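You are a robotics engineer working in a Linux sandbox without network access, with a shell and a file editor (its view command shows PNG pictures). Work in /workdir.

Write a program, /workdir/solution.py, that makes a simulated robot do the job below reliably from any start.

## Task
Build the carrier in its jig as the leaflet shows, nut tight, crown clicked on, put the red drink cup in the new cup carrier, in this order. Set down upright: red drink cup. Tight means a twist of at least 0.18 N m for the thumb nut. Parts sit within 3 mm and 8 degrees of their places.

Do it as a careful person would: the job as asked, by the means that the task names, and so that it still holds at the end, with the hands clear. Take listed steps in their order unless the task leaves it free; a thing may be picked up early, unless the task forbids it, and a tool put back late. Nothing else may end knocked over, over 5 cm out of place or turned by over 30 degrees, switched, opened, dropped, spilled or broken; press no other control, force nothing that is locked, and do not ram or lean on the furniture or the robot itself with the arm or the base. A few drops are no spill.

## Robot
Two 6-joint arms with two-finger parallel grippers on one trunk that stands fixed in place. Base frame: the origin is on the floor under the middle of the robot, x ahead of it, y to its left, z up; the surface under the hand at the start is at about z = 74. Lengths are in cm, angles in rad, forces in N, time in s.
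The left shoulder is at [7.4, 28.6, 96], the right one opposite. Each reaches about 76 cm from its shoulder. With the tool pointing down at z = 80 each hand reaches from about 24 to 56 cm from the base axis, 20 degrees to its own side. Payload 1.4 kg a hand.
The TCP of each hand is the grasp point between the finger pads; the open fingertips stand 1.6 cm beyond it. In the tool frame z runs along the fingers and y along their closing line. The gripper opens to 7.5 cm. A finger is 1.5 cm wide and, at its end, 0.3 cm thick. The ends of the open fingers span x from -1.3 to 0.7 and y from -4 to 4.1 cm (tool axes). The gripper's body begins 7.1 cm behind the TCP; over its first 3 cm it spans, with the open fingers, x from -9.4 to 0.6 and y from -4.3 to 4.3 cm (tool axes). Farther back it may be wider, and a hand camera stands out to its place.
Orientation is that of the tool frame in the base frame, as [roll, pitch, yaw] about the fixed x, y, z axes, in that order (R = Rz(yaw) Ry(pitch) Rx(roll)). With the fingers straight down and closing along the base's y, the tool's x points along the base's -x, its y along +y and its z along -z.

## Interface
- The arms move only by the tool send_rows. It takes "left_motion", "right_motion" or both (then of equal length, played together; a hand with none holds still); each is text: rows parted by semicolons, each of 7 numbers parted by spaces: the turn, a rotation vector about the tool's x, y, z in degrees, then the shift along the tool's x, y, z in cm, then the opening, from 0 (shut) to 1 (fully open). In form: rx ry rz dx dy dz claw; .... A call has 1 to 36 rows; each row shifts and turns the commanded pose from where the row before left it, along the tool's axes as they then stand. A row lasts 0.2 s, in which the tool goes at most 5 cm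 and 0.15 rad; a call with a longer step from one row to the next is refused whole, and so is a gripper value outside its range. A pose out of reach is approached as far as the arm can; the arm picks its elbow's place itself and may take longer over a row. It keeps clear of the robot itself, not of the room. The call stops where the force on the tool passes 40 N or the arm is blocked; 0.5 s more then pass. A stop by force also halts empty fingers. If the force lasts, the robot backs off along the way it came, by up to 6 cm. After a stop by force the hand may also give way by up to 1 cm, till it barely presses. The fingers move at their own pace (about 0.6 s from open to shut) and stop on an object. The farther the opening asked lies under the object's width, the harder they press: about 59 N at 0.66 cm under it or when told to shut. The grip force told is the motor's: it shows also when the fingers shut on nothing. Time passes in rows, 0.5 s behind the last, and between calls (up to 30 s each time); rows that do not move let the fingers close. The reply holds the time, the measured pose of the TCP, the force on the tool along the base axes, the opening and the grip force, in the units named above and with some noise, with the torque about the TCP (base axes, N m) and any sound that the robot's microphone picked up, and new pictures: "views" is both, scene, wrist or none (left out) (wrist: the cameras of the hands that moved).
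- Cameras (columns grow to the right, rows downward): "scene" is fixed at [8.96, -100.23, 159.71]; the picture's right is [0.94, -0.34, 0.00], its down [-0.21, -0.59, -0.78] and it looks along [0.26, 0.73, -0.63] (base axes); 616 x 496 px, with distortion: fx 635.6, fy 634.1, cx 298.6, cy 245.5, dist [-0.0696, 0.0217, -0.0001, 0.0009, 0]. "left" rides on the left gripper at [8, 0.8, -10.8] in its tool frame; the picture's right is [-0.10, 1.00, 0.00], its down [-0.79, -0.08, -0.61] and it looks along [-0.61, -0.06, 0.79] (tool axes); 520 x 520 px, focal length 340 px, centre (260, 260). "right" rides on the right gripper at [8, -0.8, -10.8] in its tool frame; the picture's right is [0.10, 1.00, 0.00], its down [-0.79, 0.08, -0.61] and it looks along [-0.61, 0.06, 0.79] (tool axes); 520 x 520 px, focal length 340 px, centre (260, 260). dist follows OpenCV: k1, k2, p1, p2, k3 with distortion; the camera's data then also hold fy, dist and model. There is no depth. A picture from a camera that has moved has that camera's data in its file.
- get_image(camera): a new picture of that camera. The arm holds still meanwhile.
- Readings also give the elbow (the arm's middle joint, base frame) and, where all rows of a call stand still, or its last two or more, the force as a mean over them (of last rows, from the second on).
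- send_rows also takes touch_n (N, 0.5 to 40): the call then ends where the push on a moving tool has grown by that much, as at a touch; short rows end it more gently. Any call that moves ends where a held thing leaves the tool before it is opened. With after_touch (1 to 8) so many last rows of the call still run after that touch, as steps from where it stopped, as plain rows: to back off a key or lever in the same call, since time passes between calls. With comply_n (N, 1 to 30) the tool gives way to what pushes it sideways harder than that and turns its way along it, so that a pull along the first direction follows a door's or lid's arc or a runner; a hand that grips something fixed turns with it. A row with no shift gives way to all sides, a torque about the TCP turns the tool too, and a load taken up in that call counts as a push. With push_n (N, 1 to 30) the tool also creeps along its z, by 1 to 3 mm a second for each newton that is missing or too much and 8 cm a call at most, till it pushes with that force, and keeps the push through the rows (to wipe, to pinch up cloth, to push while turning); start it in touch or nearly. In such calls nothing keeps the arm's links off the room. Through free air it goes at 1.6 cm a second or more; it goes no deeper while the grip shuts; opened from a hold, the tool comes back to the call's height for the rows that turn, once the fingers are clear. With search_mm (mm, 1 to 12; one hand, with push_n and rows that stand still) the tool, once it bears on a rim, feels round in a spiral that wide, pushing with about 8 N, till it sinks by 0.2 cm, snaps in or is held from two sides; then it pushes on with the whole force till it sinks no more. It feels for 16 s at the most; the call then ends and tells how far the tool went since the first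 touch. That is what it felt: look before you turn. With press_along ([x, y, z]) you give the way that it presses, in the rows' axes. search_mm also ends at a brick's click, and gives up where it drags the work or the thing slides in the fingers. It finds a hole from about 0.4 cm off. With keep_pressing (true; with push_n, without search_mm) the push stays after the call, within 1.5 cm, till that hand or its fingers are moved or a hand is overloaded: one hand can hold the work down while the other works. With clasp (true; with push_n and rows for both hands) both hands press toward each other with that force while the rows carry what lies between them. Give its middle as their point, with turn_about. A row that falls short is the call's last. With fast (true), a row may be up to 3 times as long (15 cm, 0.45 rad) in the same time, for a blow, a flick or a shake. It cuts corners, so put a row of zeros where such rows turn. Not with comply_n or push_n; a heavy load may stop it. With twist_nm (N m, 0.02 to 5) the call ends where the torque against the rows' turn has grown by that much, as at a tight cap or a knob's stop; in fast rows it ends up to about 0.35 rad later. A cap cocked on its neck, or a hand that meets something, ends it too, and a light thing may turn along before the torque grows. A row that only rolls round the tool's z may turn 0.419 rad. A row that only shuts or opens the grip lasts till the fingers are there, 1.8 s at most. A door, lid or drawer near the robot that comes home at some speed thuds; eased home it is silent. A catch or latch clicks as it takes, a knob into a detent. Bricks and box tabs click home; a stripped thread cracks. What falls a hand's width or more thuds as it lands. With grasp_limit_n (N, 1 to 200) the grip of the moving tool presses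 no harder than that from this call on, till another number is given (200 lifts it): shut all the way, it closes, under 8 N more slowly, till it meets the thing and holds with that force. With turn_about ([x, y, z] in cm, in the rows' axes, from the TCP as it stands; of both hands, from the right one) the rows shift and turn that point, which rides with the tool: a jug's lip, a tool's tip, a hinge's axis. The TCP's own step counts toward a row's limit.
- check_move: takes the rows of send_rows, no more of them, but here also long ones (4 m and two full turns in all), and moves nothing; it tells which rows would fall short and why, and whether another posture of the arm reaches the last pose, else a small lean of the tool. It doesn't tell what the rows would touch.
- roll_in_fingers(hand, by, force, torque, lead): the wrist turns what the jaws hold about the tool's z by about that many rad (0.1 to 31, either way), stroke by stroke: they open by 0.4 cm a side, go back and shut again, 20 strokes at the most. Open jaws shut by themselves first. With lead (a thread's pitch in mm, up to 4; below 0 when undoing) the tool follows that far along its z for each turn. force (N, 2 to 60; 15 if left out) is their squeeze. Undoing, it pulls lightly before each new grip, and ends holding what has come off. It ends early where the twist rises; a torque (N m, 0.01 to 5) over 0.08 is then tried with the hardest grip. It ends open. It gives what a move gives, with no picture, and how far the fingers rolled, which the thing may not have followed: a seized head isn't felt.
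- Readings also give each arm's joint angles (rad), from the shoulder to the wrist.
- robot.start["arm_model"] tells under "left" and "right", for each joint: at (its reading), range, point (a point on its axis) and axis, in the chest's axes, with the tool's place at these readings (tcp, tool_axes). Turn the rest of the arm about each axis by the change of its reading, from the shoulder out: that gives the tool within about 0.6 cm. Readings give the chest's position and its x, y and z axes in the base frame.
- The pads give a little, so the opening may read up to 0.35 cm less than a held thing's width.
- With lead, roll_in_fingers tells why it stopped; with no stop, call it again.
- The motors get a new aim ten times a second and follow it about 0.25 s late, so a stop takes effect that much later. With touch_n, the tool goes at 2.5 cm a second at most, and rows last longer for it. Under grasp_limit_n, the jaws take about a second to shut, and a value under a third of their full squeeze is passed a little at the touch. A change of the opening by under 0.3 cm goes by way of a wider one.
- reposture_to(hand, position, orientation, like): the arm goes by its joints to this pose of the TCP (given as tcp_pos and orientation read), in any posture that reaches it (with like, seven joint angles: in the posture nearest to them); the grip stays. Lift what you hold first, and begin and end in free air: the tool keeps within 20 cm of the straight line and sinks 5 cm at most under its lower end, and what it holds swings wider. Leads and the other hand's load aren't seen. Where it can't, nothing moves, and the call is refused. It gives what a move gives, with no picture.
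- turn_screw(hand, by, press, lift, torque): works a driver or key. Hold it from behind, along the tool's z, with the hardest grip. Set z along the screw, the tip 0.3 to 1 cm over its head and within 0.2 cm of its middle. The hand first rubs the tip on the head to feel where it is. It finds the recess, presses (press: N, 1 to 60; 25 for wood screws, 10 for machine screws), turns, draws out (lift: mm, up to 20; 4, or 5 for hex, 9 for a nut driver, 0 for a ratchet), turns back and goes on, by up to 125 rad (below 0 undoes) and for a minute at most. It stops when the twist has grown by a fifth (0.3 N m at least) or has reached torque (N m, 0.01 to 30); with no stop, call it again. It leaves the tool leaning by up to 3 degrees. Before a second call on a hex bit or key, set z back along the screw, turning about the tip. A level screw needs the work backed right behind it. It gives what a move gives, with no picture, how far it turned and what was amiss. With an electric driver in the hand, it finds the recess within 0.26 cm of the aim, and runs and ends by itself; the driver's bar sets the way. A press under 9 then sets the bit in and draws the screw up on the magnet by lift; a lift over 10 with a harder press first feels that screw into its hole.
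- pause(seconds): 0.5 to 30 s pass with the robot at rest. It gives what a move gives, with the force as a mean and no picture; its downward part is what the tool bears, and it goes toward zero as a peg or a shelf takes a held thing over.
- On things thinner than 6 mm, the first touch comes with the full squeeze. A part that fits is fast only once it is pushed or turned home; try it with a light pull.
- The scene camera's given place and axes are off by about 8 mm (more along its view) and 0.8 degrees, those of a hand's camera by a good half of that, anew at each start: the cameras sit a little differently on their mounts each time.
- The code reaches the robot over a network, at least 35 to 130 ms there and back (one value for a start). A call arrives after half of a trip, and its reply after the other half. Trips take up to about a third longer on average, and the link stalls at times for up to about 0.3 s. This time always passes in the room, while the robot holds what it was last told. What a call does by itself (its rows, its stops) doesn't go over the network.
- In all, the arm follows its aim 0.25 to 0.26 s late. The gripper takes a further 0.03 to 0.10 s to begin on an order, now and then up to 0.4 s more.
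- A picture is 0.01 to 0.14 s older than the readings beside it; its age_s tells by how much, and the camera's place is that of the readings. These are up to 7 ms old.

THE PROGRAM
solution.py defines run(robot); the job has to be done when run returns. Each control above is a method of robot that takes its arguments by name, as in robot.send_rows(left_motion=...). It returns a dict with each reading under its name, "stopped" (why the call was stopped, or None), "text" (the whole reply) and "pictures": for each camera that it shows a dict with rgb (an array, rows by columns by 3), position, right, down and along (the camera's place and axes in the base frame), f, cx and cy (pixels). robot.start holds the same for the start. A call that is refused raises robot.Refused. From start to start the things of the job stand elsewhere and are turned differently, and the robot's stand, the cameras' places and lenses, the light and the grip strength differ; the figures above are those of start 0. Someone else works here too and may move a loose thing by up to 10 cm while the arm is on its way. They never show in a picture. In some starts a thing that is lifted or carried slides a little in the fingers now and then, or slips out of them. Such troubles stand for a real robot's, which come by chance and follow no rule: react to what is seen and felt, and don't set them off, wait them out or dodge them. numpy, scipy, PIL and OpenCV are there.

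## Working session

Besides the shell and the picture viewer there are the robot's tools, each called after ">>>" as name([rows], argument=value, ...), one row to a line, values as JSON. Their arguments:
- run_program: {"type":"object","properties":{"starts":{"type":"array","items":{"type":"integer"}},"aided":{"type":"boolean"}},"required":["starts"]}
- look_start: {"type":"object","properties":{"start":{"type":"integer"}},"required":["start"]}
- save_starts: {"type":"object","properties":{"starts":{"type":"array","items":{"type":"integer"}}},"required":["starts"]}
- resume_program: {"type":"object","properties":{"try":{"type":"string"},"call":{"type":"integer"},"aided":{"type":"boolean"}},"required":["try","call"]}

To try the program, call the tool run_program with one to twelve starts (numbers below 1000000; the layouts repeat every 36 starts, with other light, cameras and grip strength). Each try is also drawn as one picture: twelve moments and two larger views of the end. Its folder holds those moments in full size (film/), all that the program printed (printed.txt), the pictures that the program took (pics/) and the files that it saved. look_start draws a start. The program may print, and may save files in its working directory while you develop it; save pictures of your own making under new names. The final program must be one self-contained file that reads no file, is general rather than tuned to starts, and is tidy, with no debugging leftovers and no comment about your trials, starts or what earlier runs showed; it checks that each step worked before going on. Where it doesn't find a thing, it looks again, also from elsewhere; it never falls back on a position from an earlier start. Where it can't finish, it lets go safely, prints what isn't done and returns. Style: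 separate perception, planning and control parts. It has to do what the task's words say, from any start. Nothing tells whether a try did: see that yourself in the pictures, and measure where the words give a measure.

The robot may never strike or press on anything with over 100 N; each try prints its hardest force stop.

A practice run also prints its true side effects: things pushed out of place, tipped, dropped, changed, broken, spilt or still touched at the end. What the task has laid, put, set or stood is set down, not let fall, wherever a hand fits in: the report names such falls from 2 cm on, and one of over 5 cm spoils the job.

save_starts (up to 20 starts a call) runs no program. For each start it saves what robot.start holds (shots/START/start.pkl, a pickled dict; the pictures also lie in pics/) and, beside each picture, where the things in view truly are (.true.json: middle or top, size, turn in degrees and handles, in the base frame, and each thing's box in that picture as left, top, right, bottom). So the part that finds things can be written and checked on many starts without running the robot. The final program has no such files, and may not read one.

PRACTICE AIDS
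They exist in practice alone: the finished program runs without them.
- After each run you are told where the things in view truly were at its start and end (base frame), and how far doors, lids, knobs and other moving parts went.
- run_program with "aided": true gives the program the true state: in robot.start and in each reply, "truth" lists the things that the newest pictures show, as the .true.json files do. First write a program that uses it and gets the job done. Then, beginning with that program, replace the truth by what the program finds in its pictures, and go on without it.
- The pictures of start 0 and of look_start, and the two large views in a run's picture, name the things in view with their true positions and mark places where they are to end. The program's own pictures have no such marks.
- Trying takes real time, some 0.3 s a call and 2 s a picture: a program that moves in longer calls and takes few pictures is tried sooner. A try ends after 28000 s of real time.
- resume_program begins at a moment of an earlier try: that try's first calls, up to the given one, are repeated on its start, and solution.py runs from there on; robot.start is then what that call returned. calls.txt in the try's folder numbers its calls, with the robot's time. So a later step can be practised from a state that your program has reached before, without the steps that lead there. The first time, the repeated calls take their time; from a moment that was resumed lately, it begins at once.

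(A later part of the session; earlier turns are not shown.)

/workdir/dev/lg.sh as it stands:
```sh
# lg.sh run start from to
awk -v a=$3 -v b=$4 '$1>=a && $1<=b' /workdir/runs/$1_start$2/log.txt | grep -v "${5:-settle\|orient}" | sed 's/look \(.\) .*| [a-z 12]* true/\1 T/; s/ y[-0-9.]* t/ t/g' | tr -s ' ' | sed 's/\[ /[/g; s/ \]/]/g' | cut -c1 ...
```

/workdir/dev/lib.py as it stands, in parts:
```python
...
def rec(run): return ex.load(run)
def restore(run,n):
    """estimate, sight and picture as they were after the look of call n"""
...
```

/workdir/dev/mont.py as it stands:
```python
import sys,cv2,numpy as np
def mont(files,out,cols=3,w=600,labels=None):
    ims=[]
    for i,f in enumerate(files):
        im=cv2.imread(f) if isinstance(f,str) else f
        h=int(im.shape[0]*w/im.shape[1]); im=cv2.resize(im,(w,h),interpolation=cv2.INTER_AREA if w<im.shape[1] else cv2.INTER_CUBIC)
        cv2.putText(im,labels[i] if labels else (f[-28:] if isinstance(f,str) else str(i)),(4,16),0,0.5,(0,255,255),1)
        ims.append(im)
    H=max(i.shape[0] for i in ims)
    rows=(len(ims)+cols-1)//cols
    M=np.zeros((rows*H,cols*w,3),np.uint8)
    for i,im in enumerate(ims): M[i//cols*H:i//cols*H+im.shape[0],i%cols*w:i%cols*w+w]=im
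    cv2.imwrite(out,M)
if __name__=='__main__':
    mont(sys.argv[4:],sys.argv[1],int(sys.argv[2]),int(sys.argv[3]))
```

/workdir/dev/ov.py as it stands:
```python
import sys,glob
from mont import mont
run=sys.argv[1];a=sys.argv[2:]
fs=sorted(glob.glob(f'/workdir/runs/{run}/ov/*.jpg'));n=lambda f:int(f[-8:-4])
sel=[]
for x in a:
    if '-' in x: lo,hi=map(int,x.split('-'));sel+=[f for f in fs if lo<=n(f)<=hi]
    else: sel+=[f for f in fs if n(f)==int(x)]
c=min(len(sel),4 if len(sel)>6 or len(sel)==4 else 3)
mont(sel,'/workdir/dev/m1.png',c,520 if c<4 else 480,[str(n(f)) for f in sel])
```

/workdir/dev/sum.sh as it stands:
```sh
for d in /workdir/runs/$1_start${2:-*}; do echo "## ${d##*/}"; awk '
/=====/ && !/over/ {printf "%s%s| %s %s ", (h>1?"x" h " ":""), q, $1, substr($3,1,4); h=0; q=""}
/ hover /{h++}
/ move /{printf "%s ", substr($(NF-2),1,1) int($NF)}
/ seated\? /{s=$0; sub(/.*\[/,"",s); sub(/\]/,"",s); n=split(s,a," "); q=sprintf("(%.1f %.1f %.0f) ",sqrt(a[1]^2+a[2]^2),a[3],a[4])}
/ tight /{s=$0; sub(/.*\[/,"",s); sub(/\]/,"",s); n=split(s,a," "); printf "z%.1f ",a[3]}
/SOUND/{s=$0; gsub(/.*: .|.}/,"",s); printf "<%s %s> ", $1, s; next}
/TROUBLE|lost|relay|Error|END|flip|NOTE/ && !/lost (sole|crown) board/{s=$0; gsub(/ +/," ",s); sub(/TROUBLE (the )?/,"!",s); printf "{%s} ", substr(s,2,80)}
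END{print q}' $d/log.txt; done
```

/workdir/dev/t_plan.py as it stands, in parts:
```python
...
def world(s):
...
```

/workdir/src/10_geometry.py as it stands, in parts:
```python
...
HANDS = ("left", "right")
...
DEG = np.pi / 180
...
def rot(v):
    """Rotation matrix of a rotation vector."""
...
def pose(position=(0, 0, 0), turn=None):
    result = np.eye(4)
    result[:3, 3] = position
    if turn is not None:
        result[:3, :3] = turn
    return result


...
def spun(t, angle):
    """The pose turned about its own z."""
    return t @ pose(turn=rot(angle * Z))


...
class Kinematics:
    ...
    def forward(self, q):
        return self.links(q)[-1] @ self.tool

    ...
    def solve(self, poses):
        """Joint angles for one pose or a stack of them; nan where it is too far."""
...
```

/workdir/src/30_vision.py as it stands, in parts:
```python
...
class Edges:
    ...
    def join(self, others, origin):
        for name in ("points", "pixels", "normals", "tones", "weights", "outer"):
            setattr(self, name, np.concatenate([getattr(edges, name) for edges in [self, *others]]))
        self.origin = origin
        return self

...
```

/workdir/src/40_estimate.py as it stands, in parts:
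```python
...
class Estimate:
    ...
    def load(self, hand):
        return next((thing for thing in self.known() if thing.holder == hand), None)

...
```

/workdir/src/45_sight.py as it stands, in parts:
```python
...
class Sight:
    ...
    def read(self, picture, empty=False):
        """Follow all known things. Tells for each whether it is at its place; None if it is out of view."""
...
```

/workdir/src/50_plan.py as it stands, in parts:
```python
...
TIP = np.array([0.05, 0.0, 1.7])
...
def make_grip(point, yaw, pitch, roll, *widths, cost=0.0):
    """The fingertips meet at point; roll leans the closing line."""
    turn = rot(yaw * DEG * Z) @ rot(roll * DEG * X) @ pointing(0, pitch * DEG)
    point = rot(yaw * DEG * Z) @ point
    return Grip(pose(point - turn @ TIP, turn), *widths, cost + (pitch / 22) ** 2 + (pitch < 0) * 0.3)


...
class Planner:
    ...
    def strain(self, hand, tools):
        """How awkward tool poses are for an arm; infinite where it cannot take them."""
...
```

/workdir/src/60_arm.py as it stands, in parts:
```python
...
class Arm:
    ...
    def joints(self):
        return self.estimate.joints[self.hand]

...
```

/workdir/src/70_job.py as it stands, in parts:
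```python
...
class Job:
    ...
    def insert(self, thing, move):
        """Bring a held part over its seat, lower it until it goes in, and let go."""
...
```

```bash
cd /workdir; bash dev/sum.sh 022 | fold -w 240
```

```text
## 022_start10
| 22 sole l8 x2 (0.5 0.0 0) | 63 ball l3 (0.5 0.5 1) | 108 magn r2 (0.1 0.5 0) | 141 magn r3 x2 (1.1 -1.1 1) | 191 shel l3 (1.3 -0.3 0) | 236 wash r3 (0.6 0.6 0) | 269 nut r3 (0.2 6.8 1) | 306 tigh z-0.5 | 547 crow r19 (0.6 1.5 0) | 586 cli
c <590 snap> (0.2 0.3 0) | 594 cup r8 {627 END clock 1032 real 1608} (2.9 1.9 0) 
## 022_start18
| 20 sole l28 {151 !sole does not go in} r13 x12 (0.4 0.1 0) | 210 ball l28 x2 (0.5 0.9 1) | 270 magn {270 flip right 89.98 167.98 [39.59 -9.2 75.98]} {285 !magnet 1 is not as it was} {292 flip left 90.0 12.0 [35.6 9.2 75.97]} {294 !magnet 
1 is not as it was} r18 (0.4 0.7 1) | 339 magn r13 {404 !magnet 2 sits badly in the fingers} r3 x6 (1.1 0.5 1) | 494 shel l23 x2 (0.4 0.6 0) | 559 wash r13 (0.6 -0.1 0) | 597 nut {597 flip left 179.99 102.01 [36.23 4.46 76.42]} {627 flip ri
ght 91.22 13.22 [35.56 -9.37 76.11]} r13 (0.6 6.9 1) | 692 tigh z-0.3 | 953 crow r19 {955 lost crown} {955 !crown is not as it was} l19 {974 lost crown} {974 !crown is not as it was} l20 {982 !crown does not show under the hand} l20 {001 !f
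ingers missed the crown} r22 (0.4 2.0 0) | 1048 clic <1052 snap> (0.1 0.7 0) | 1056 cup r11 {090 END clock 1840 real 2624} (2.4 2.1 0) 
## 022_start25
| 20 sole l8 (0.9 0.3 0) | 53 ball r3 (1.0 0.6 0) | 88 magn l3 x2 (0.4 0.4 0) | 134 magn l13 (1.4 -1.2 2) | 171 shel l8 (0.9 0.0 0) | 210 wash r8 (0.3 0.8 0) | 243 nut r8 (0.4 6.7 0) | 275 tigh z-0.5 | 530 crow r19 (0.6 1.2 0) | 574 clic <5
77 snap> (0.1 0.2 0) | 582 cup r11 {627 END clock 1086 real 1673} (1.5 1.7 2) 
## 022_start26
| 28 sole l33 (0.1 0.3 0) | 72 ball {72 relay left [40.26 -8. 74. ] 4.98 None} r7 (0.2 0.1 1) | 137 magn r23 (1.2 2.0 1) | 179 magn {179 relay left [40.11 -2. 74. ] 2.46 7.82} r2 (1.0 1.4 2) | 250 shel l28 (2.1 0.1 0) | 302 wash r23 (1.1 1.
5 0) | 345 nut r23 (0.8 7.4 0) | 387 tigh {408 !fingers missed the nut} (1.1 6.9 0) | 410 tigh z0.5 | 673 crow r19 {686 !crown is not as it was} r19 x2 (0.3 1.4 0) | 741 clic <744 snap> (0.2 0.2 0) | 749 cup {783 !cup is nowhere to be seen}
 {819 !cup is nowhere to be seen} {855 !cup is nowhere to be seen} {891 !cup is nowhere to be seen} {927 !cup is nowhere to be seen} {963 !cup is nowhere to be seen} {999 !cup is nowhere to be seen} {035 !cup is nowhere to be seen} {071 !cu
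p is nowhere to be seen} {107 !cup is nowhere to be seen} {143 !cup is nowhere to be seen} {179 !cup is nowhere to be seen} {215 !cup is nowhere to be seen} {251 !cup is nowhere to be seen} {287 !cup is nowhere to be seen} {323 !cup is nowh
ere to be seen} {326 END clock 2333 real 2767} 
## 022_start3
| 20 sole l3 (0.9 0.5 0) | 53 ball l3 {58 lost ballast} {58 !ballast is not as it was} l3 {73 lost magnet 1} (0.8 0.4 1) | 100 magn l2 x4 (0.2 0.7 1) | 188 magn l27 {366 !magnet 2 does not go in} l3 x11 (1.4 -1.3 1) | 420 shel l3 (1.1 0.6 0
) | 459 wash l3 (0.9 2.6 1) | 492 nut l7 (0.5 7.3 1) | 540 tigh {559 !left hand out of reach, approached as far as the arm can} (0.1 6.3 0) | 561 tigh {589 !left hand out of reach, approached as far as the arm can} (0.5 5.2 0) | 591 tigh {6
27 !left hand out of reach, approached as far as the arm can} (0.6 3.6 0) | 629 tigh {651 !left hand out of reach, approached as far as the arm can} (0.5 2.4 0) | 653 tigh z-0.8 | 795 crow r19 {813 !stopped in row 12 (right hand): the held 
thing left the tool; the commanded} r19 x2 (0.3 1.4 0) | 861 clic <865 snap> (0.0 0.4 0) | 870 cup r8 {906 END clock 1414 real 2226} (1.8 2.8 0) 
## 022_start31
| 20 sole l23 x2 (0.1 0.5 0) | 72 ball l17 (1.0 -0.1 1) | 124 magn r28 {147 !magnet 1 sits badly in the fingers} r28 x4 (0.3 0.7 1) | 255 magn l23 {261 !magnet 2 is not as it was} l23 x2 (1.5 1.5 1) | 303 shel l28 (0.6 0.3 0) | 349 wash l28
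 (0.5 1.0 0) | 386 nut l23 (2.1 8.0 1) | 419 tigh z-0.8 | 715 crow r20 <760 snap> x2 (0.2 0.5 0) | 763 clic {772 !stopped in row 6 (left hand): the arm was blocked (hand on something outsid} (0.2 0.2 0) | 774 clic (0.2 0.3 0) | 787 cup r33 
{826 END clock 1412 real 2197} (2.9 2.4 2) 
## 022_start33
| 20 sole l28 x2 (0.0 0.3 0) | 73 ball l8 {96 lost magnet 2} {112 lost magnet 2} x2 (0.4 0.1 0) | 131 magn l13 {133 lost magnet 2} x4 (1.0 0.7 1) | 212 magn l3 (0.5 0.7 1) | 254 shel l18 (0.8 0.2 0) | 289 wash l13 (1.0 1.4 0) | 321 nut l23 
(0.9 7.3 1) | 359 tigh z0.1 | 609 crow l19 (0.4 1.7 1) | 659 clic <662 snap> (0.4 -0.2 0) | 667 cup {667 relay right [40.1 12. 74. ] 1.17 None} {685 !stopped in row 9 (right hand): the held thing left the tool; the commanded } {691 relay ri
ght [40.11 12. 74. ] 1.17 None} l11 {733 !cup is not as it was} l11 {765 !cup has slipped} l11 {792 !cup is not as it was} l8 {831 END clock 1372 real 2213} (1.4 -5.2 2) 
## 022_start4
| 22 sole l13 (0.4 0.2 0) | 66 ball l8 (0.6 0.3 0) | 116 magn l13 x4 (1.3 1.6 1) | 212 magn l3 {278 !left hand out of reach, approached as far as the arm can} l3 x5 (0.7 1.2 1) | 344 shel l8 x2 (1.0 0.1 0) | 396 wash r23 (1.4 1.1 0) | 439 n
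ut l13 (0.4 6.9 0) | 477 tigh z0.1 | 723 crow r19 x2 (1.3 -0.5 0) | 786 clic <790 snap> (0.2 0.4 1) | 795 cup r19 {839 END clock 1376 real 2046} (1.4 -2.4 1) 
```

```bash
cd /workdir; bash dev/lg.sh 022 3 895 910; ls runs/022_start3/film | tr '\n' ' '; echo; bash dev/lg.sh 022 33 667 831 | grep -v "creep"
```

```text
 897 creep [-1.11 -0.1 -2.28]
 897 hover [-1.11 -0.1 10.22] [3.5 3.3 0.2]
 899 r T [-0.1 0. 11.] t1 est [-0.13 -0.15 11.22] t0.7
 899 pressed [-1.98 -2.04 3.64] [2.7 2. 0.3]
 901 r T [-0.1 0. 11.] t0 est [-0.16 -0.17 11.2] t0.1
 901 pressed [-1.88 -2.01 3.41] [3.3 3.3 4.]
 905 r T [0. 0. 11.] t0 est [-0.08 -0.09 11.14] t0.4
 905 seated? cup [-1.75 0.02 2.82] 0.21 0.0
 906 END clock 1414 real 2226
00_0s.png 01_52s.png 02_88s.png 03_156s.png 04_243s.png 05_340s.png 06_518s.png 07_674s.png 08_833s.png 09_1032s.png 10_1207s.png 11_1414s.png 
 667 l T [-0.1 0.1 6.] t0 est [-0.17 0.1 6.01] t0.4
 667 clicked [0.34 -0.15 -0.25] 0.36
 667 seated? crown [0.31 -0.21 -0.24] 0.18 0.0
 667 ===== cup clock 1104 real 1806
 667 seated? cup [199.17 -369.14 -68.22] 0.15 0.0
 667 seated? cup [199.17 -369.14 -68.22] 0.15 0.0
 667 relay right [40.1 12. 74.] 1.17 None
 670 r T [-6.4 -41.2 4.1] t0 est [-6.73 -41.32 4.12] t0.1
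 672 r T [-6.4 -41.2 4.1] t0 est [-6.72 -41.33 4.12] t0.1
 674 r T [-6.4 -41.2 4.1] t0 est [-6.72 -41.33 4.11] t0.1
 680 r T [-6.4 -41.2 4.1] t0 est [-6.71 -41.33 4.11] t0.1
 680 before grip [-0.51 -0.53 -1.8] [0.5 -0.1 2.]
 681 gripped 0.42 [0.2 -0.1 3.9]
 682 r T [-6.3 -41. 4.2] t3 est [-6.5 -41.14 4.03] t2.4
 684 r T [-6.9 -41.1 5.5] t3 est [-7.07 -41.26 5.43] t4.3
 685 TROUBLE stopped in row 9 (right hand): the held thing left the tool; the commanded pose is now the measur
 691 r T [-4.4 -42.8 4.1] t0 est [-4.64 -42.89 3.6] t0.1
 691 seated? cup [225.26 -368.91 -73.34] 0.22 0.0
 691 seated? cup [225.26 -368.91 -73.34] 0.22 0.0
 691 relay right [40.11 12. 74.] 1.17 None
 693 r T [-4.4 -42.8 4.1] t0 est [-4.72 -42.85 3.56] t0.1
 695 r T [-4.4 -42.8 4.1] t0 est [-4.71 -42.86 3.55] t0.2
 697 r T [-4.4 -42.8 4.1] t0 est [-4.75 -42.86 3.55] t0.3
 703 r T [-4.4 -42.8 4.1] t0 est [-4.73 -42.85 3.55] t0.2
 703 before grip [-1.76 0.59 -2.45] [0.4 -0.7 1.6]
 704 gripped 0.5 [-2.1 -0.7 3.8]
 705 r T [-4.1 -42.2 4.3] t4 est [-4.74 -42.7 3.45] t0.8
 707 r T [-4.7 -42.4 5.4] t3 est [-5.07 -42.54 5.29] t2.5
 710 r T [-14.5 -3.2 5.2] t3 est [-14.94 -3.18 5.09] t1.3
 717 r T [-14.2 -2.8 4.1] t0 est [-14.82 -2.92 4.09] t0.5
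 717 seated? cup [-97.15 -113.5 -69.09] 0.56 0.0
 717 seated? cup [-97.15 -113.5 -69.09] 0.56 0.0
 717 seated? cup [-97.15 -113.5 -69.09] 0.56 0.0
 717 move cup left 0.56 11.3
 720 l T [-14.2 -2.8 4.1] t0 est [-14.82 -2.92 4.09] t0.5
 721 l T [-14.2 -2.8 4.1] t0 est [-14.46 -2.67 4.07] t0.2
 723 l T [-14.2 -2.8 4.1] t0 est [-14.43 -2.65 4.07] t0.2
 725 l T [-14.2 -2.8 4.1] t0 est [-14.43 -2.65 4.07] t0.2
 726 l T [-14.2 -2.8 4.1] t0 est [-14.41 -2.65 4.06] t0.2
 732 l T [-14.2 -2.8 4.1] t0 est [-14.41 -2.65 4.06] t0.2
 733 l T [-14.2 -2.8 4.1] t0 est [-14.12 -2.66 3.56] t0.4
 733 TROUBLE the cup is not as it was
 735 seated? cup [-92.28 -107.9 -74.7] 0.66 0.0
 735 seated? cup [-92.28 -107.9 -74.7] 0.66 0.0
 735 move cup left 0.56 11.3
 737 l T [-14.2 -2.8 4.1] t0 est [-14.19 -2.67 3.61] t0.5
 739 l T [-14.2 -2.8 4.1] t0 est [-14.19 -2.68 3.6] t0.6
 741 l T [-14.2 -2.8 4.1] t0 est [-14.17 -2.68 3.59] t0.6
 757 l T [-14.2 -2.8 4.1] t0 est [-14.17 -2.69 3.59] t0.6
 758 l T [-14.2 -2.8 4.1] t0 est [-14.14 -2.93 3.36] t1.1
 758 before grip [2.31 1.44 1.96] [0. -0.9 2.2]
 759 gripped 0.46 [0.2 0.9 3.6]
 760 l T [-13.5 -2.9 4.3] t5 est [-14.05 -2.87 3.34] t1.6
 762 l T [-14.1 -2.7 6.] t5 est [-14.66 -2.65 5.03] t0.7
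 763 l T [-14.1 -2.7 6.] t5 est [-14.63 -2.67 5.07] t0.7
 764 l T [-14.1 -2.7 6.1] t5 est [-14.61 -2.67 5.08] t0.7
 765 l T [-14. -2.7 6.1] t5 est [-14.61 -2.67 5.12] t0.7
 765 TROUBLE the cup has slipped
 769 l T [-14. -2.4 6.6] t5 est [-13.81 -2.35 6.3] t7.8
 778 l T [-13.9 -2.6 4.1] t0 est [-13.91 -2.59 3.45] t0.3
 778 seated? cup [-90.38 -107.14 -75.85] 0.19 0.0
 778 seated? cup [-90.38 -107.14 -75.85] 0.19 0.0
 778 move cup left 0.56 11.3
 780 l T [-13.9 -2.6 4.1] t0 est [-13.9 -2.6 3.45] t0.4
 782 l T [-13.9 -2.6 4.1] t0 est [-13.9 -2.61 3.46] t0.4
 784 l T [-13.9 -2.6 4.1] t0 est [-13.9 -2.62 3.48] t0.4
 791 l T [-13.9 -2.6 4.1] t0 est [-13.9 -2.62 3.48] t0.4
 792 l T [-13.9 -2.6 4.1] t0 est [-13.9 -2.62 3.48] t0.4
 792 TROUBLE the cup is not as it was
 796 l T [-13.9 -2.6 4.1] t0 est [-13.98 -2.47 3.52] t0.3
 796 seated? cup [-90.91 -107.35 -75.05] 0.24 0.0
 796 seated? cup [-90.91 -107.35 -75.05] 0.24 0.0
 796 move cup left 0.6 8.54
 798 l T [-13.9 -2.6 4.1] t0 est [-13.98 -2.51 3.59] t0.3
 800 l T [-13.9 -2.6 4.1] t0 est [-13.97 -2.52 3.59] t0.3
 802 l T [-13.9 -2.6 4.1] t0 est [-13.95 -2.54 3.58] t0.4
 808 l T [-13.9 -2.6 4.1] t0 est [-13.95 -2.55 3.57] t0.3
 808 before grip [1.46 0.51 0.34] [0.7 -0.9 1.8]
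 809 gripped 0.5 [2.2 -0.4 3.4]
 810 l T [-13.2 -2.7 4.4] t5 est [-13.84 -2.53 3.54] t0.3
 812 l T [-13.8 -2.2 5.8] t6 est [-13.77 -2.02 5.52] t5.1
 814 l T [-0.8 0. 15.1] t6 est [-0.87 0.14 14.9] t3.1
 816 l T [-0.2 0.7 12.1] t5 est [-0.23 0.79 11.83] t1.8
 816 ===== over cup clock 1347 real 2177
 820 hover [0.91 0.81 13.13] [6.7 -1.6 -1.4]
 822 l T [-0.2 0.1 11.2] t3 est [-0.22 0.18 10.9] t0.8
 822 pressed [-1.21 0.78 -0.29] [6.3 -2. -0.6]
 824 l T [-0.1 0.1 11.1] t3 est [-0.13 0.12 10.81] t1.0
 824 pressed [-0.27 0.43 -1.23] [-5.7 2.1 -2.5]
 828 l T [-0.3 0.1 11.] t0 est [-0.2 0.11 10.41] t1.6
 828 seated? cup [0.08 -1.37 -5.23] 1.94 0.0
 831 END clock 1372 real 2213
```

View /workdir/runs/022_start3/film.png

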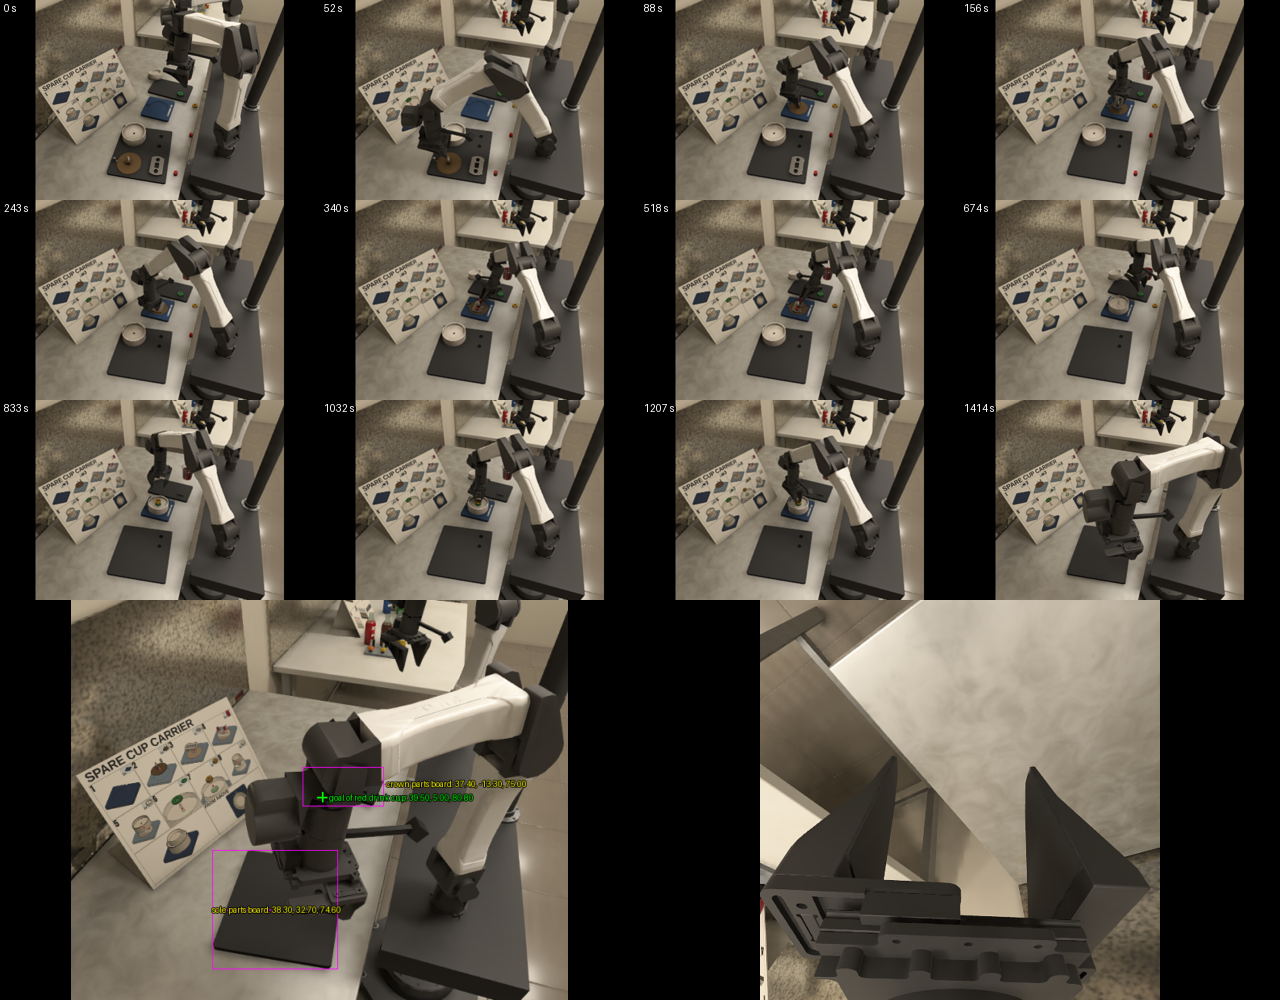

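```bash
cd /workdir; cat > /tmp/t4.py <<'E'
import sys;sys.path.insert(0,'/workdir/dev')
from lib import *
for run,rng,h in (('022_start33',range(681,688),'right'),('022_start3',range(808,816),'right')):
    L=rec(run)
    for n in rng:
        c,k,d=L[n];m=k.get(h+'_motion','')
        print(n,c,len(m.split(';')),d['clock'],d[h+'_tcp_pos'],d[h+'_width'],d[h+'_grip_force'],d[h+'_force'],(d['stopped'] or '')[:150],d.get('heard'))
print([x for x in rec('022_start33')[684][2]['truth'] if 'drink' in x['name']])
c,k,d=rec('022_start33')[685]
for r in k['right_motion'].split(';')[:11]: print(np.array(r.split(),float))
E
python3 /tmp/t4.py; python3 dev/ov.py 022_start33 680 684 691 733 762 828
```

```text
681 send_rows 1 1130.5 [45.88, -22.85, 81.99] 0.42 55.4 [0.2, -0.1, 3.9]  None
682 send_rows 1 1131.3 [45.88, -22.85, 81.99] 0.42 54.5 [-0.3, -1.0, 5.1]  None
683 send_rows 7 1133.5 [45.44, -22.98, 83.48] 0.42 54.7 [-0.4, 0.1, -3.8]  None
684 send_rows 1 1134.2 [45.45, -22.97, 83.5] 0.42 55.2 [0.4, -0.7, -4.2]  None
685 send_rows 36 1136.7 [45.9, -20.51, 85.77] 0.0 41.9 [1.9, 0.2, 0.2] stopped in row 9 (right hand): the held thing left the tool; the commanded pose is now the measured one None
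686 send_rows 1 1137.5 [45.88, -20.65, 85.76] 0.0 41.9 [2.7, 1.1, 0.9]  None
687 send_rows 1 1138.5 [45.87, -20.65, 85.75] 1.2 0.0 [0.2, 0.4, -0.2]  None
808 send_rows 1 1251.1 [48.08, -25.98, 78.47] 2.58 0.1 [-0.7, 0.2, 1.1]  None
809 send_rows 1 1252.3 [48.07, -25.95, 78.46] 0.92 60.5 [-0.8, -0.7, 3.5]  None
810 send_rows 1 1253.1 [48.07, -25.94, 78.45] 0.92 59.9 [-0.3, -1.2, 2.8]  None
811 send_rows 7 1255.2 [47.88, -25.92, 80.19] 0.92 60.1 [-0.2, -0.3, -3.3]  None
812 send_rows 1 1256.0 [47.89, -25.92, 80.2] 0.92 60.1 [-0.7, -0.4, -2.2]  None
813 send_rows 19 1258.9 [46.9, -11.36, 84.08] 0.0 46.5 [0.0, -0.8, -1.0] stopped in row 12 (right hand): the held thing left the tool; the commanded pose is now the measured one None
814 send_rows 1 1259.7 [46.91, -11.4, 84.07] 0.0 45.5 [0.4, 0.5, -0.5]  None
815 send_rows 1 1260.6 [46.92, -11.41, 84.08] 1.19 0.0 [1.3, 0.6, 0.6]  None
[{'name': 'red drink cup', 'centre': [47.6, -26.1, 79.5], 'size': [7.7, 7.5, 8.2], 'yaw': 85.0, 'tilt': 3, 'foot_top_z': [75.1, 83.9]}]
[-0.14  0.59 -0.07  0.1  -0.04 -0.52  0.  ]
[-0.   -0.   -0.   -0.08 -0.13 -0.86  0.  ]
[-0.05 -0.1  -2.32 -0.19  0.06 -0.41  0.  ]
[-2.54  2.76 -1.32  0.53  1.24  2.23  0.  ]
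[-0.2  -0.1  -0.99 -0.22  0.32 -0.02  0.  ]
[-0.32 -0.31 -1.73 -0.45  0.55 -0.03  0.  ]
[-0.36 -0.36 -2.   -0.53  0.63 -0.03  0.  ]
[-0.37 -0.37 -2.08 -0.56  0.66 -0.02  0.  ]
[-0.39 -0.39 -2.17 -0.6   0.68 -0.02  0.  ]
[-0.4  -0.4  -2.26 -0.64  0.71 -0.01  0.  ]
[-0.41 -0.42 -2.35 -0.68  0.73 -0.01  0.  ]
```

View /workdir/dev/m1.png

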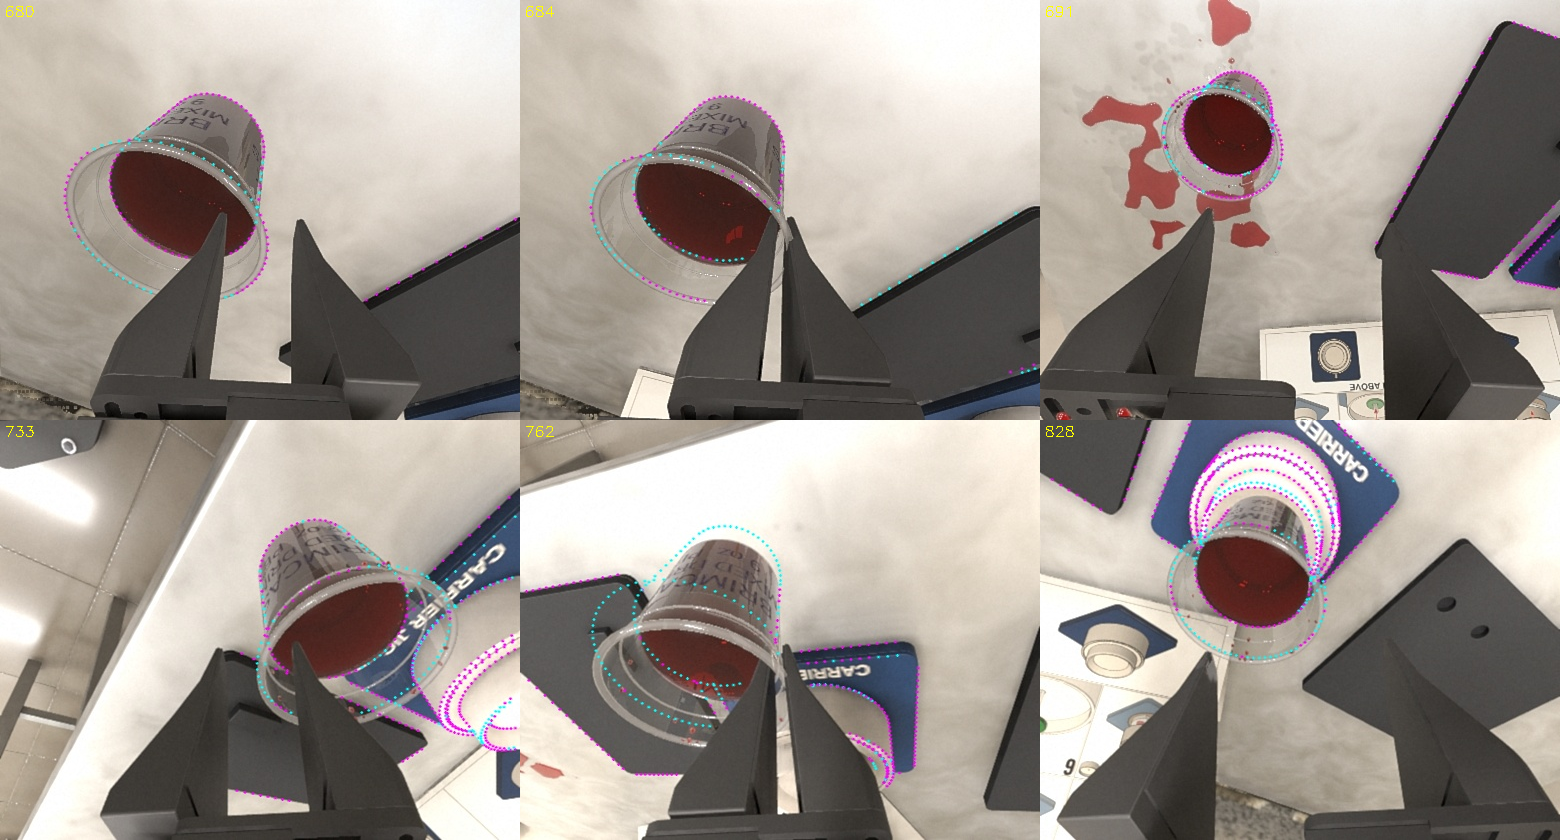

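```bash
cd /workdir/dev; cat > /tmp/t5.py <<'E'
import sys;sys.path.insert(0,'/workdir/dev')
from t_plan import *
E=world(0);K=E.kinematics['left'];print(K.low,K.high,K.wrist)
for s in range(36):
    E=world(s);P=Planner(E);J=E['jig'].pose;t=E['cup'];goal=J@pose((0,0,6.8));out=f'{s:2d} {t.pose[:2,3].round()} '
    for pitch in (-40,-47,-55):
        g=make_grip(np.array([.5,0,4.2]),0,pitch,0,6.4,7.5,7.5)
        o=[]
        for h in HANDS:
            c=[P.strain(h,np.array([spun(p,a*DEG)@g.tool for a in range(0,360,5)])).min() for p in (t.pose,goal)]
            o.append(f'{c[0]:.0f}/{c[1]:.0f}'.replace('inf','-'))
        out+=' | '+' '.join(o)
    print(out,end='\n' if s%2 else '   ')
E
python3 /tmp/t5.py; cd ..; bash dev/lg.sh 022 18 42 151 | grep "hover\|pressed\| T " | awk '/ T /{t=$0} /hover/{h=$0} /pressed/{print h, "|", t, "|", $0}' | cut -c1-170
```

```text
[-2.58 -1.54  0.03 -1.54  0.03 -2.06] [3.02 2.06 3.05 1.54 3.11 2.06] [ -4.41   0.   -16.63]
 0 [ 42. -36.]  | -/1 1/1 | -/2 1/2 | -/3 2/3    1 [ 42. -26.]  | -/1 1/2 | -/2 1/2 | -/2 2/-
 2 [ 33. -23.]  | 2/1 0/2 | 3/2 1/2 | 3/2 1/-    3 [ 30. -29.]  | -/1 0/2 | -/2 1/2 | -/2 1/-
 4 [ 56. -32.]  | -/2 2/2 | -/2 2/2 | -/3 -/-    5 [ 49. -33.]  | -/2 1/2 | -/2 2/2 | -/3 2/-
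 6 [ 47. -37.]  | -/2 1/2 | -/2 1/2 | -/- 2/-    7 [ 44. -35.]  | -/2 1/2 | -/2 1/2 | -/3 2/-
 8 [ 58. -28.]  | -/2 2/- | -/2 2/- | -/- -/-    9 [ 59. -32.]  | -/1 2/2 | -/2 2/2 | -/3 -/-
10 [ 52. -43.]  | -/2 1/1 | -/2 2/2 | -/- 3/2   11 [ 51. -46.]  | -/2 1/1 | -/2 2/2 | -/- 3/3
12 [ 35. -40.]  | -/1 1/2 | -/2 1/2 | -/3 1/-   13 [ 57. -35.]  | -/2 2/2 | -/2 2/2 | -/3 3/-
14 [ 62. -38.]  | -/2 2/2 | -/2 2/2 | -/3 -/-   15 [ 59. -48.]  | -/2 2/2 | -/2 2/2 | -/- -/3
16 [ 48. -51.]  | -/2 1/2 | -/2 2/2 | -/- 3/3   17 [ 56. -37.]  | -/1 2/2 | -/2 2/2 | -/3 -/-
18 [ 42. -44.]  | -/2 1/2 | -/2 1/2 | -/- 2/3   19 [ 49. -20.]  | -/1 1/2 | -/2 2/3 | -/2 2/-
20 [ 41. -44.]  | -/1 1/1 | -/2 1/2 | -/2 2/3   21 [ 36. -44.]  | -/2 1/1 | -/2 1/2 | -/- 1/3
22 [ 43. -24.]  | -/1 1/- | -/2 1/- | -/3 2/4   23 [ 67. -30.]  | -/2 3/- | -/2 3/- | -/- -/-
24 [ 56. -32.]  | -/2 2/3 | -/2 2/3 | -/3 -/3   25 [ 42. -45.]  | -/2 1/2 | -/2 1/2 | -/- 2/-
26 [ 60. -47.]  | -/3 2/2 | -/3 2/2 | -/3 3/3   27 [ 42. -30.]  | -/1 1/2 | -/2 1/2 | -/3 2/-
28 [ 41. -29.]  | -/1 1/2 | -/2 1/2 | -/3 1/-   29 [ 37. -32.]  | -/1 1/2 | -/2 1/2 | -/2 1/-
30 [ 38. -25.]  | -/1 1/- | -/2 1/- | -/3 1/4   31 [ 41. -30.]  | -/2 1/3 | -/2 1/3 | -/3 2/3
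32 [ 52. -37.]  | -/2 1/3 | -/2 2/3 | -/3 3/3   33 [ 48. -26.]  | -/2 1/- | -/2 1/- | -/- 2/-
34 [ 56. -32.]  | -/2 2/2 | -/2 2/2 | -/3 -/-   35 [ 44. -46.]  | -/2 1/2 | -/2 1/2 | -/- 2/3
 47 hover [1.13 0.12 5.01] [-0.5 0.5 1.3] |  49 l T [1.3 0.1 4.1] t1 est [1.17 0.14 4.1] t1.0 |  49 pressed [4.1 1.3 3.38] [0. 1. 4.]
 60 hover [-1.58 1.14 5.7] [-5.7 4.7 0.] |  62 l T [0.9 -0.3 4.1] t1 est [0.84 -0.24 4.09] t0.8 |  62 pressed [0.64 -2.65 3.35] [-1.9 0.3 3.6]
 78 hover [0.92 -0.52 5.61] [0.8 0.4 0.6] |  80 l T [1.1 -0.1 4.1] t0 est [1.04 -0.1 4.11] t0.6 |  80 pressed [2.58 -1.17 3.53] [0.1 0.2 4.8]
 86 hover [1.67 1.34 7.87] [1.3 -0.4 0.5] |  88 l T [1.3 -0.1 4.1] t1 est [1.2 -0.02 4.11] t0.8 |  88 pressed [4.36 -0.39 3.49] [0. -0.3 2.2]
 94 hover [-0.87 -1.13 6.22] [-0.1 -0.6 0.8] |  96 l T [0.9 -0.4 4.1] t1 est [0.83 -0.35 4.09] t0.9 |  96 pressed [0.62 -3.75 3.29] [-0.1 0.4 5.8]
 102 hover [2.81 -0.96 7.49] [-2.5 2.5 -0.8] |  104 l T [1.1 -0.1 4.1] t0 est [1.04 -0.06 4.1] t0.4 |  104 pressed [2.54 -0.76 3.49] [-2.6 0.9 5.5]
 115 hover [0.05 2.28 8.53] [-2.7 2.4 0.3] |  117 l T [1. 0.1 4.1] t1 est [0.88 0.18 4.13] t0.8 |  117 pressed [1.12 1.5 3.7] [-2.3 1.6 4.4]
 123 hover [-0.66 -3.26 4.69] [-1.2 2. 2.3] |  125 l T [0.9 -0.5 4.1] t0 est [0.78 -0.41 4.1] t0.3 |  125 pressed [-0.03 -4.15 3.49] [-2.9 2.3 5.4]
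 131 hover [2.41 2.01 4.51] [-4.1 3.7 -0.6] |  133 l T [1.3 0. 4.1] t0 est [1.23 0.07 4.1] t0.5 |  133 pressed [4.53 0.58 3.48] [1.3 -0.5 4.6]
 149 hover [-4.19 1.6 3.3] [2.6 -3.8 6.] |  151 l T [0.5 0.1 4.1] t0 est [0.44 0.12 4.07] t0.1 |  151 pressed [-3.65 1.23 3.23] [-3.6 0.8 4.3]
```

```bash
cd /workdir/dev; cat > steps.py <<'E'
from lib import *
r,s,h,lo,hi=sys.argv[1:6];run=f'{r}_start{s}';lo,hi=int(lo),int(hi);L=rec(run)
off=0 if 'arm_model' in L[0][2] and L[0][2]['clock']<.01 else int(open(f'/workdir/runs/{run}/n0').read())
E,S,pic,d=restore(run,lo);K=E.kinematics[h];st=pickle.load(open(f'/workdir/runs/{run}/ov/{lo:04d}.pkl','rb'))['arm '+h]
aim=st['aim'];T=K.forward(aim);q=E.joints[h];print('q',q,'lag+',st['lag'][1]/DEG,'lag-',st['lag'][-1]/DEG)
f=lambda v:' '.join(f'{x:5.2f}' for x in v)
for n in range(lo+1,hi+1):
    c,k,d=L[n-off]
    if h+'_motion' not in k: print(n,c);continue
    rows=np.array([x.split() for x in k[h+'_motion'].split(';')],float)
    for x in rows: T=T@pose(x[3:6],rot(x[:3]*DEG))
    a=K.solve(T);q2=np.array(d[h+'_joint angles'])[K.JOINTS]
    if len(rows)>1 or abs(q2-q).max()>.02*DEG: print(n,f'{len(rows):2d}','dq',f((q2-q)/DEG),'| a-q',f((a-q2)/DEG),'| dx',f((K.forward(q2)@pose(TIP)-K.forward(q)@pose(TIP))[:3,3]*10))
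    q=q2
E
python3 steps.py 022 18 left 41 96 2>&1 | tail -50
```

```text
47  3 dq  0.06  0.00  0.92 -1.20  0.17  0.00 | a-q  0.47  0.99  1.53 -1.70  1.25  0.56 | dx  0.26 -0.24 -3.58
48  6 dq  0.11  0.11  0.29 -0.69  0.80  0.00 | a-q  0.41  1.73  1.68 -2.04  0.51  0.56 | dx  1.70  0.45 -1.55
49  1 dq  0.00  0.00  0.00 -0.11  0.11  0.00 | a-q  0.41  1.73  1.68 -1.92  0.40  0.56 | dx  0.61 -0.04  0.17
50  7 dq  0.11 -0.11 -1.49  2.98 -0.80  0.00 | a-q  0.42 -2.53 -0.05  0.07 -0.69 -0.87 | dx -5.83  0.17  5.68
51  1 dq  0.11  0.00  0.00  0.00  0.00  0.00 | a-q  0.30 -2.53 -0.05  0.07 -0.69 -0.87 | dx -0.69 -0.88  0.00
52  3 dq  0.00 -0.11  0.69 -0.80 -0.11 -0.11 | a-q  0.30 -2.40  1.68 -1.95 -0.86 -0.91 | dx -0.05 -0.36 -1.82
53  3 dq  0.00  0.00  0.23 -0.57  0.00 -0.06 | a-q  0.30 -2.32  1.86 -1.89 -0.93 -0.85 | dx  0.98 -0.81 -0.66
54  3 dq  0.00 -0.06  0.57 -0.40  0.00  0.00 | a-q  0.30 -2.18  1.56 -1.78 -1.01 -0.85 | dx -0.87  0.75 -2.08
55  3 dq  0.00  0.00  0.11 -0.23 -0.29 -0.23 | a-q  0.30 -2.13  1.45 -1.71 -0.80 -0.62 | dx -0.27 -0.80 -0.50
56  3 dq  0.00  0.06 -1.09  1.60  0.52  0.29 | a-q  0.30 -2.95 -0.24  0.25  0.81  0.61 | dx -0.03  1.99  3.88
57  3 dq  0.00 -0.06  0.29 -0.29 -0.23  0.11 | a-q  0.30 -2.72  1.60 -1.94 -0.73  0.49 | dx -0.52 -0.61 -0.80
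58  3 dq  0.06 -0.11  0.23 -0.63 -0.17 -0.29 | a-q  0.24 -2.51  1.72 -1.89 -0.72 -0.78 | dx  0.78 -1.93  0.39
59  3 dq -0.29 -0.57  1.89 -1.89  0.00 -0.11 | a-q -0.19 -1.86  0.05 -0.33 -0.72 -0.66 | dx  1.74  2.27 -2.71
60  3 dq -0.11  0.46 -1.43  1.43  0.11  0.23 | a-q -0.25  1.15 -0.37  0.16 -0.84  0.63 | dx  0.86  1.04  1.87
61  6 dq  0.00  0.23  0.40 -1.43 -0.23  0.00 | a-q -0.25  1.76  0.66 -0.87 -0.61  0.63 | dx  2.09 -2.76 -2.96
62  1 dq  0.00  0.00  0.00 -0.06  0.00  0.00 | a-q -0.25  1.76  0.66 -0.81 -0.61  0.63 | dx  0.19 -0.17  0.06
63  5 dq -0.06  0.57 -1.78  2.69  0.23  0.06 | a-q -0.20  1.19 -1.25  1.02  0.90  0.69 | dx -2.43  3.75  1.43
64  1 dq  0.00  0.11  0.00  0.06  0.00  0.00 | a-q -0.20  1.07 -1.25  0.96  0.90  0.69 | dx -0.50  0.43 -1.13
65  3 dq  0.00 -0.11 -1.72  0.92  0.29  0.00 | a-q -0.20 -2.31  0.02  0.28  0.85  0.69 | dx  4.76 -2.88  9.35
66  3 dq  0.00 -0.17  1.03 -0.52  0.00  0.00 | a-q -0.20 -2.06  0.78 -1.26  0.85  0.69 | dx -1.99  1.70 -3.31
67  3 dq  0.00  0.17  0.17 -0.46  0.00  0.00 | a-q -0.20  1.09  0.96 -1.37  0.85  0.69 | dx  0.40 -0.34 -2.09
68  3 dq  0.00  0.40  0.00  0.00  0.00  0.00 | a-q -0.20  0.95  1.16 -1.75  0.85  0.69 | dx -1.06  0.91 -3.78
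69  4 dq  0.00 -0.11 -0.17  0.29  0.00  0.11 | a-q -0.20 -2.95 -0.62  1.13  0.85  0.57 | dx  0.04 -0.13  1.71
70  3 dq  0.00 -0.06  0.06  0.00  0.00  0.00 | a-q -0.20 -2.79 -0.59  1.12  0.85  0.57 | dx -0.08  0.07  0.24
71  3 dq  0.06  0.00  0.00 -0.29  0.17  0.00 | a-q -0.25 -2.71 -0.59 -1.21  0.67  0.57 | dx  0.96 -0.84  0.34
72  3 dq  0.00 -0.34  0.74 -0.74 -0.06  0.23 | a-q -0.25 -2.29  0.42 -0.76 -1.02  0.35 | dx  0.25 -0.63  0.01
73  3 dq -0.06  0.34 -0.23  0.34 -0.23 -0.34 | a-q -0.20  0.92 -0.58  0.86 -0.93 -0.73 | dx -1.23  1.09 -2.46
74  4 dq  0.00 -0.11 -1.72  2.41 -0.29 -0.06 | a-q -0.20 -2.94  0.18 -0.08 -0.82 -0.68 | dx -1.39  0.03  7.73
75  3 dq  0.00 -0.11  0.34 -0.74  0.17  0.40 | a-q -0.20 -2.72  1.27 -1.68  0.82  0.43 | dx  1.76 -1.10  0.03
76  3 dq  0.00 -0.11  0.17 -0.57  0.00 -0.11 | a-q -0.20 -2.54  1.84 -2.01  1.08 -0.90 | dx  1.53 -1.22  0.72
77  3 dq  0.00  0.23  1.43 -1.49  0.34 -0.52 | a-q -0.20  0.85  0.66 -1.21  0.82 -0.48 | dx -0.75  2.49 -8.12
78  3 dq  0.00 -0.11  0.00  0.06 -0.34  0.23 | a-q -0.20  0.96 -0.42  0.57 -0.67  0.66 | dx -0.56 -1.14  0.87
79  6 dq  0.00  0.11  0.29 -0.86  0.00  0.00 | a-q -0.20  1.63  0.85 -1.60 -0.67  0.74 | dx  1.40 -1.21 -1.75
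80  1 dq  0.00 -0.11  0.11 -0.11  0.00  0.06 | a-q -0.20  1.74  0.73 -1.49 -0.67  0.68 | dx  0.22 -0.23  0.59
81  6 dq -0.11 -0.80 -0.34  1.72 -0.29 -0.06 | a-q -0.34 -2.84 -0.34  0.71 -0.63 -0.68 | dx -2.15  2.16  7.58
82  1 dq  0.00  0.00 -0.06  0.00  0.00  0.00 | a-q -0.34 -2.84 -0.28  0.71 -0.63 -0.68 | dx  0.23 -0.20  0.30
83  3 dq -0.11  0.00 -0.11  0.57  0.23 -0.23 | a-q -0.42 -2.93 -0.17  0.14  0.79 -0.61 | dx -0.33  2.89  0.16
84  3 dq -0.11  0.00  0.11 -0.11  0.06  0.00 | a-q -0.31 -2.93  1.03 -2.28  0.90 -0.61 | dx  0.71  1.10 -0.47
85  4 dq  0.40  0.00  0.40 -0.97  0.11  0.00 | a-q  0.21  1.05  0.94 -1.75  0.79 -0.61 | dx -0.52 -4.21 -1.13
86  3 dq  0.00  0.00  0.29 -0.52  0.00  0.00 | a-q  0.21  1.25  0.87 -1.65  0.79 -0.61 | dx  0.56 -0.48 -1.01
87  7 dq  0.00  0.69  0.00 -1.09  0.00  0.00 | a-q  0.21  1.35  1.36 -1.87  0.79 -0.61 | dx  1.85 -1.59 -5.41
88  1 dq  0.00  0.00  0.00 -0.11  0.11  0.00 | a-q  0.21  1.35  1.36 -1.75  0.67 -0.61 | dx  0.61 -0.04  0.17
89  6 dq  0.11 -1.09  0.11  1.60  0.00  0.23 | a-q  0.52 -2.94 -0.69  1.41  0.67  0.68 | dx -3.71  1.54  8.07
90  1 dq  0.11  0.00  0.00  0.11  0.00  0.00 | a-q  0.40 -2.94 -0.69  1.29  0.67  0.68 | dx -1.07 -0.55 -0.11
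91  3 dq  0.29  0.00 -0.52  1.38  0.00  0.29 | a-q  0.38 -2.94 -0.02  0.06  0.67  0.62 | dx -4.24 -0.23  1.41
92  4 dq  0.00  0.11  0.11 -1.20  0.11  0.11 | a-q  0.38  1.05  1.19 -1.87  0.56  0.50 | dx  3.49 -2.66 -0.50
93  3 dq  0.00  0.23  0.29 -0.46 -0.23 -0.11 | a-q  0.38  1.13  1.21 -1.93 -0.63 -0.68 | dx -0.67 -0.30 -3.32
94  3 dq  0.00  0.29  0.11 -0.34  0.00  0.00 | a-q  0.38  1.02  1.43 -1.91 -0.83 -0.68 | dx -0.06  0.05 -2.97
95  6 dq  0.00  0.17  0.46 -1.15 -0.11  0.00 | a-q  0.38  1.49  1.65 -2.08 -0.76 -0.68 | dx  1.26 -1.59 -2.95
96  1 dq  0.00  0.00  0.00 -0.11  0.00 -0.11 | a-q  0.38  1.49  1.65 -1.97 -0.76 -0.57 | dx  0.38 -0.24  0.12
```

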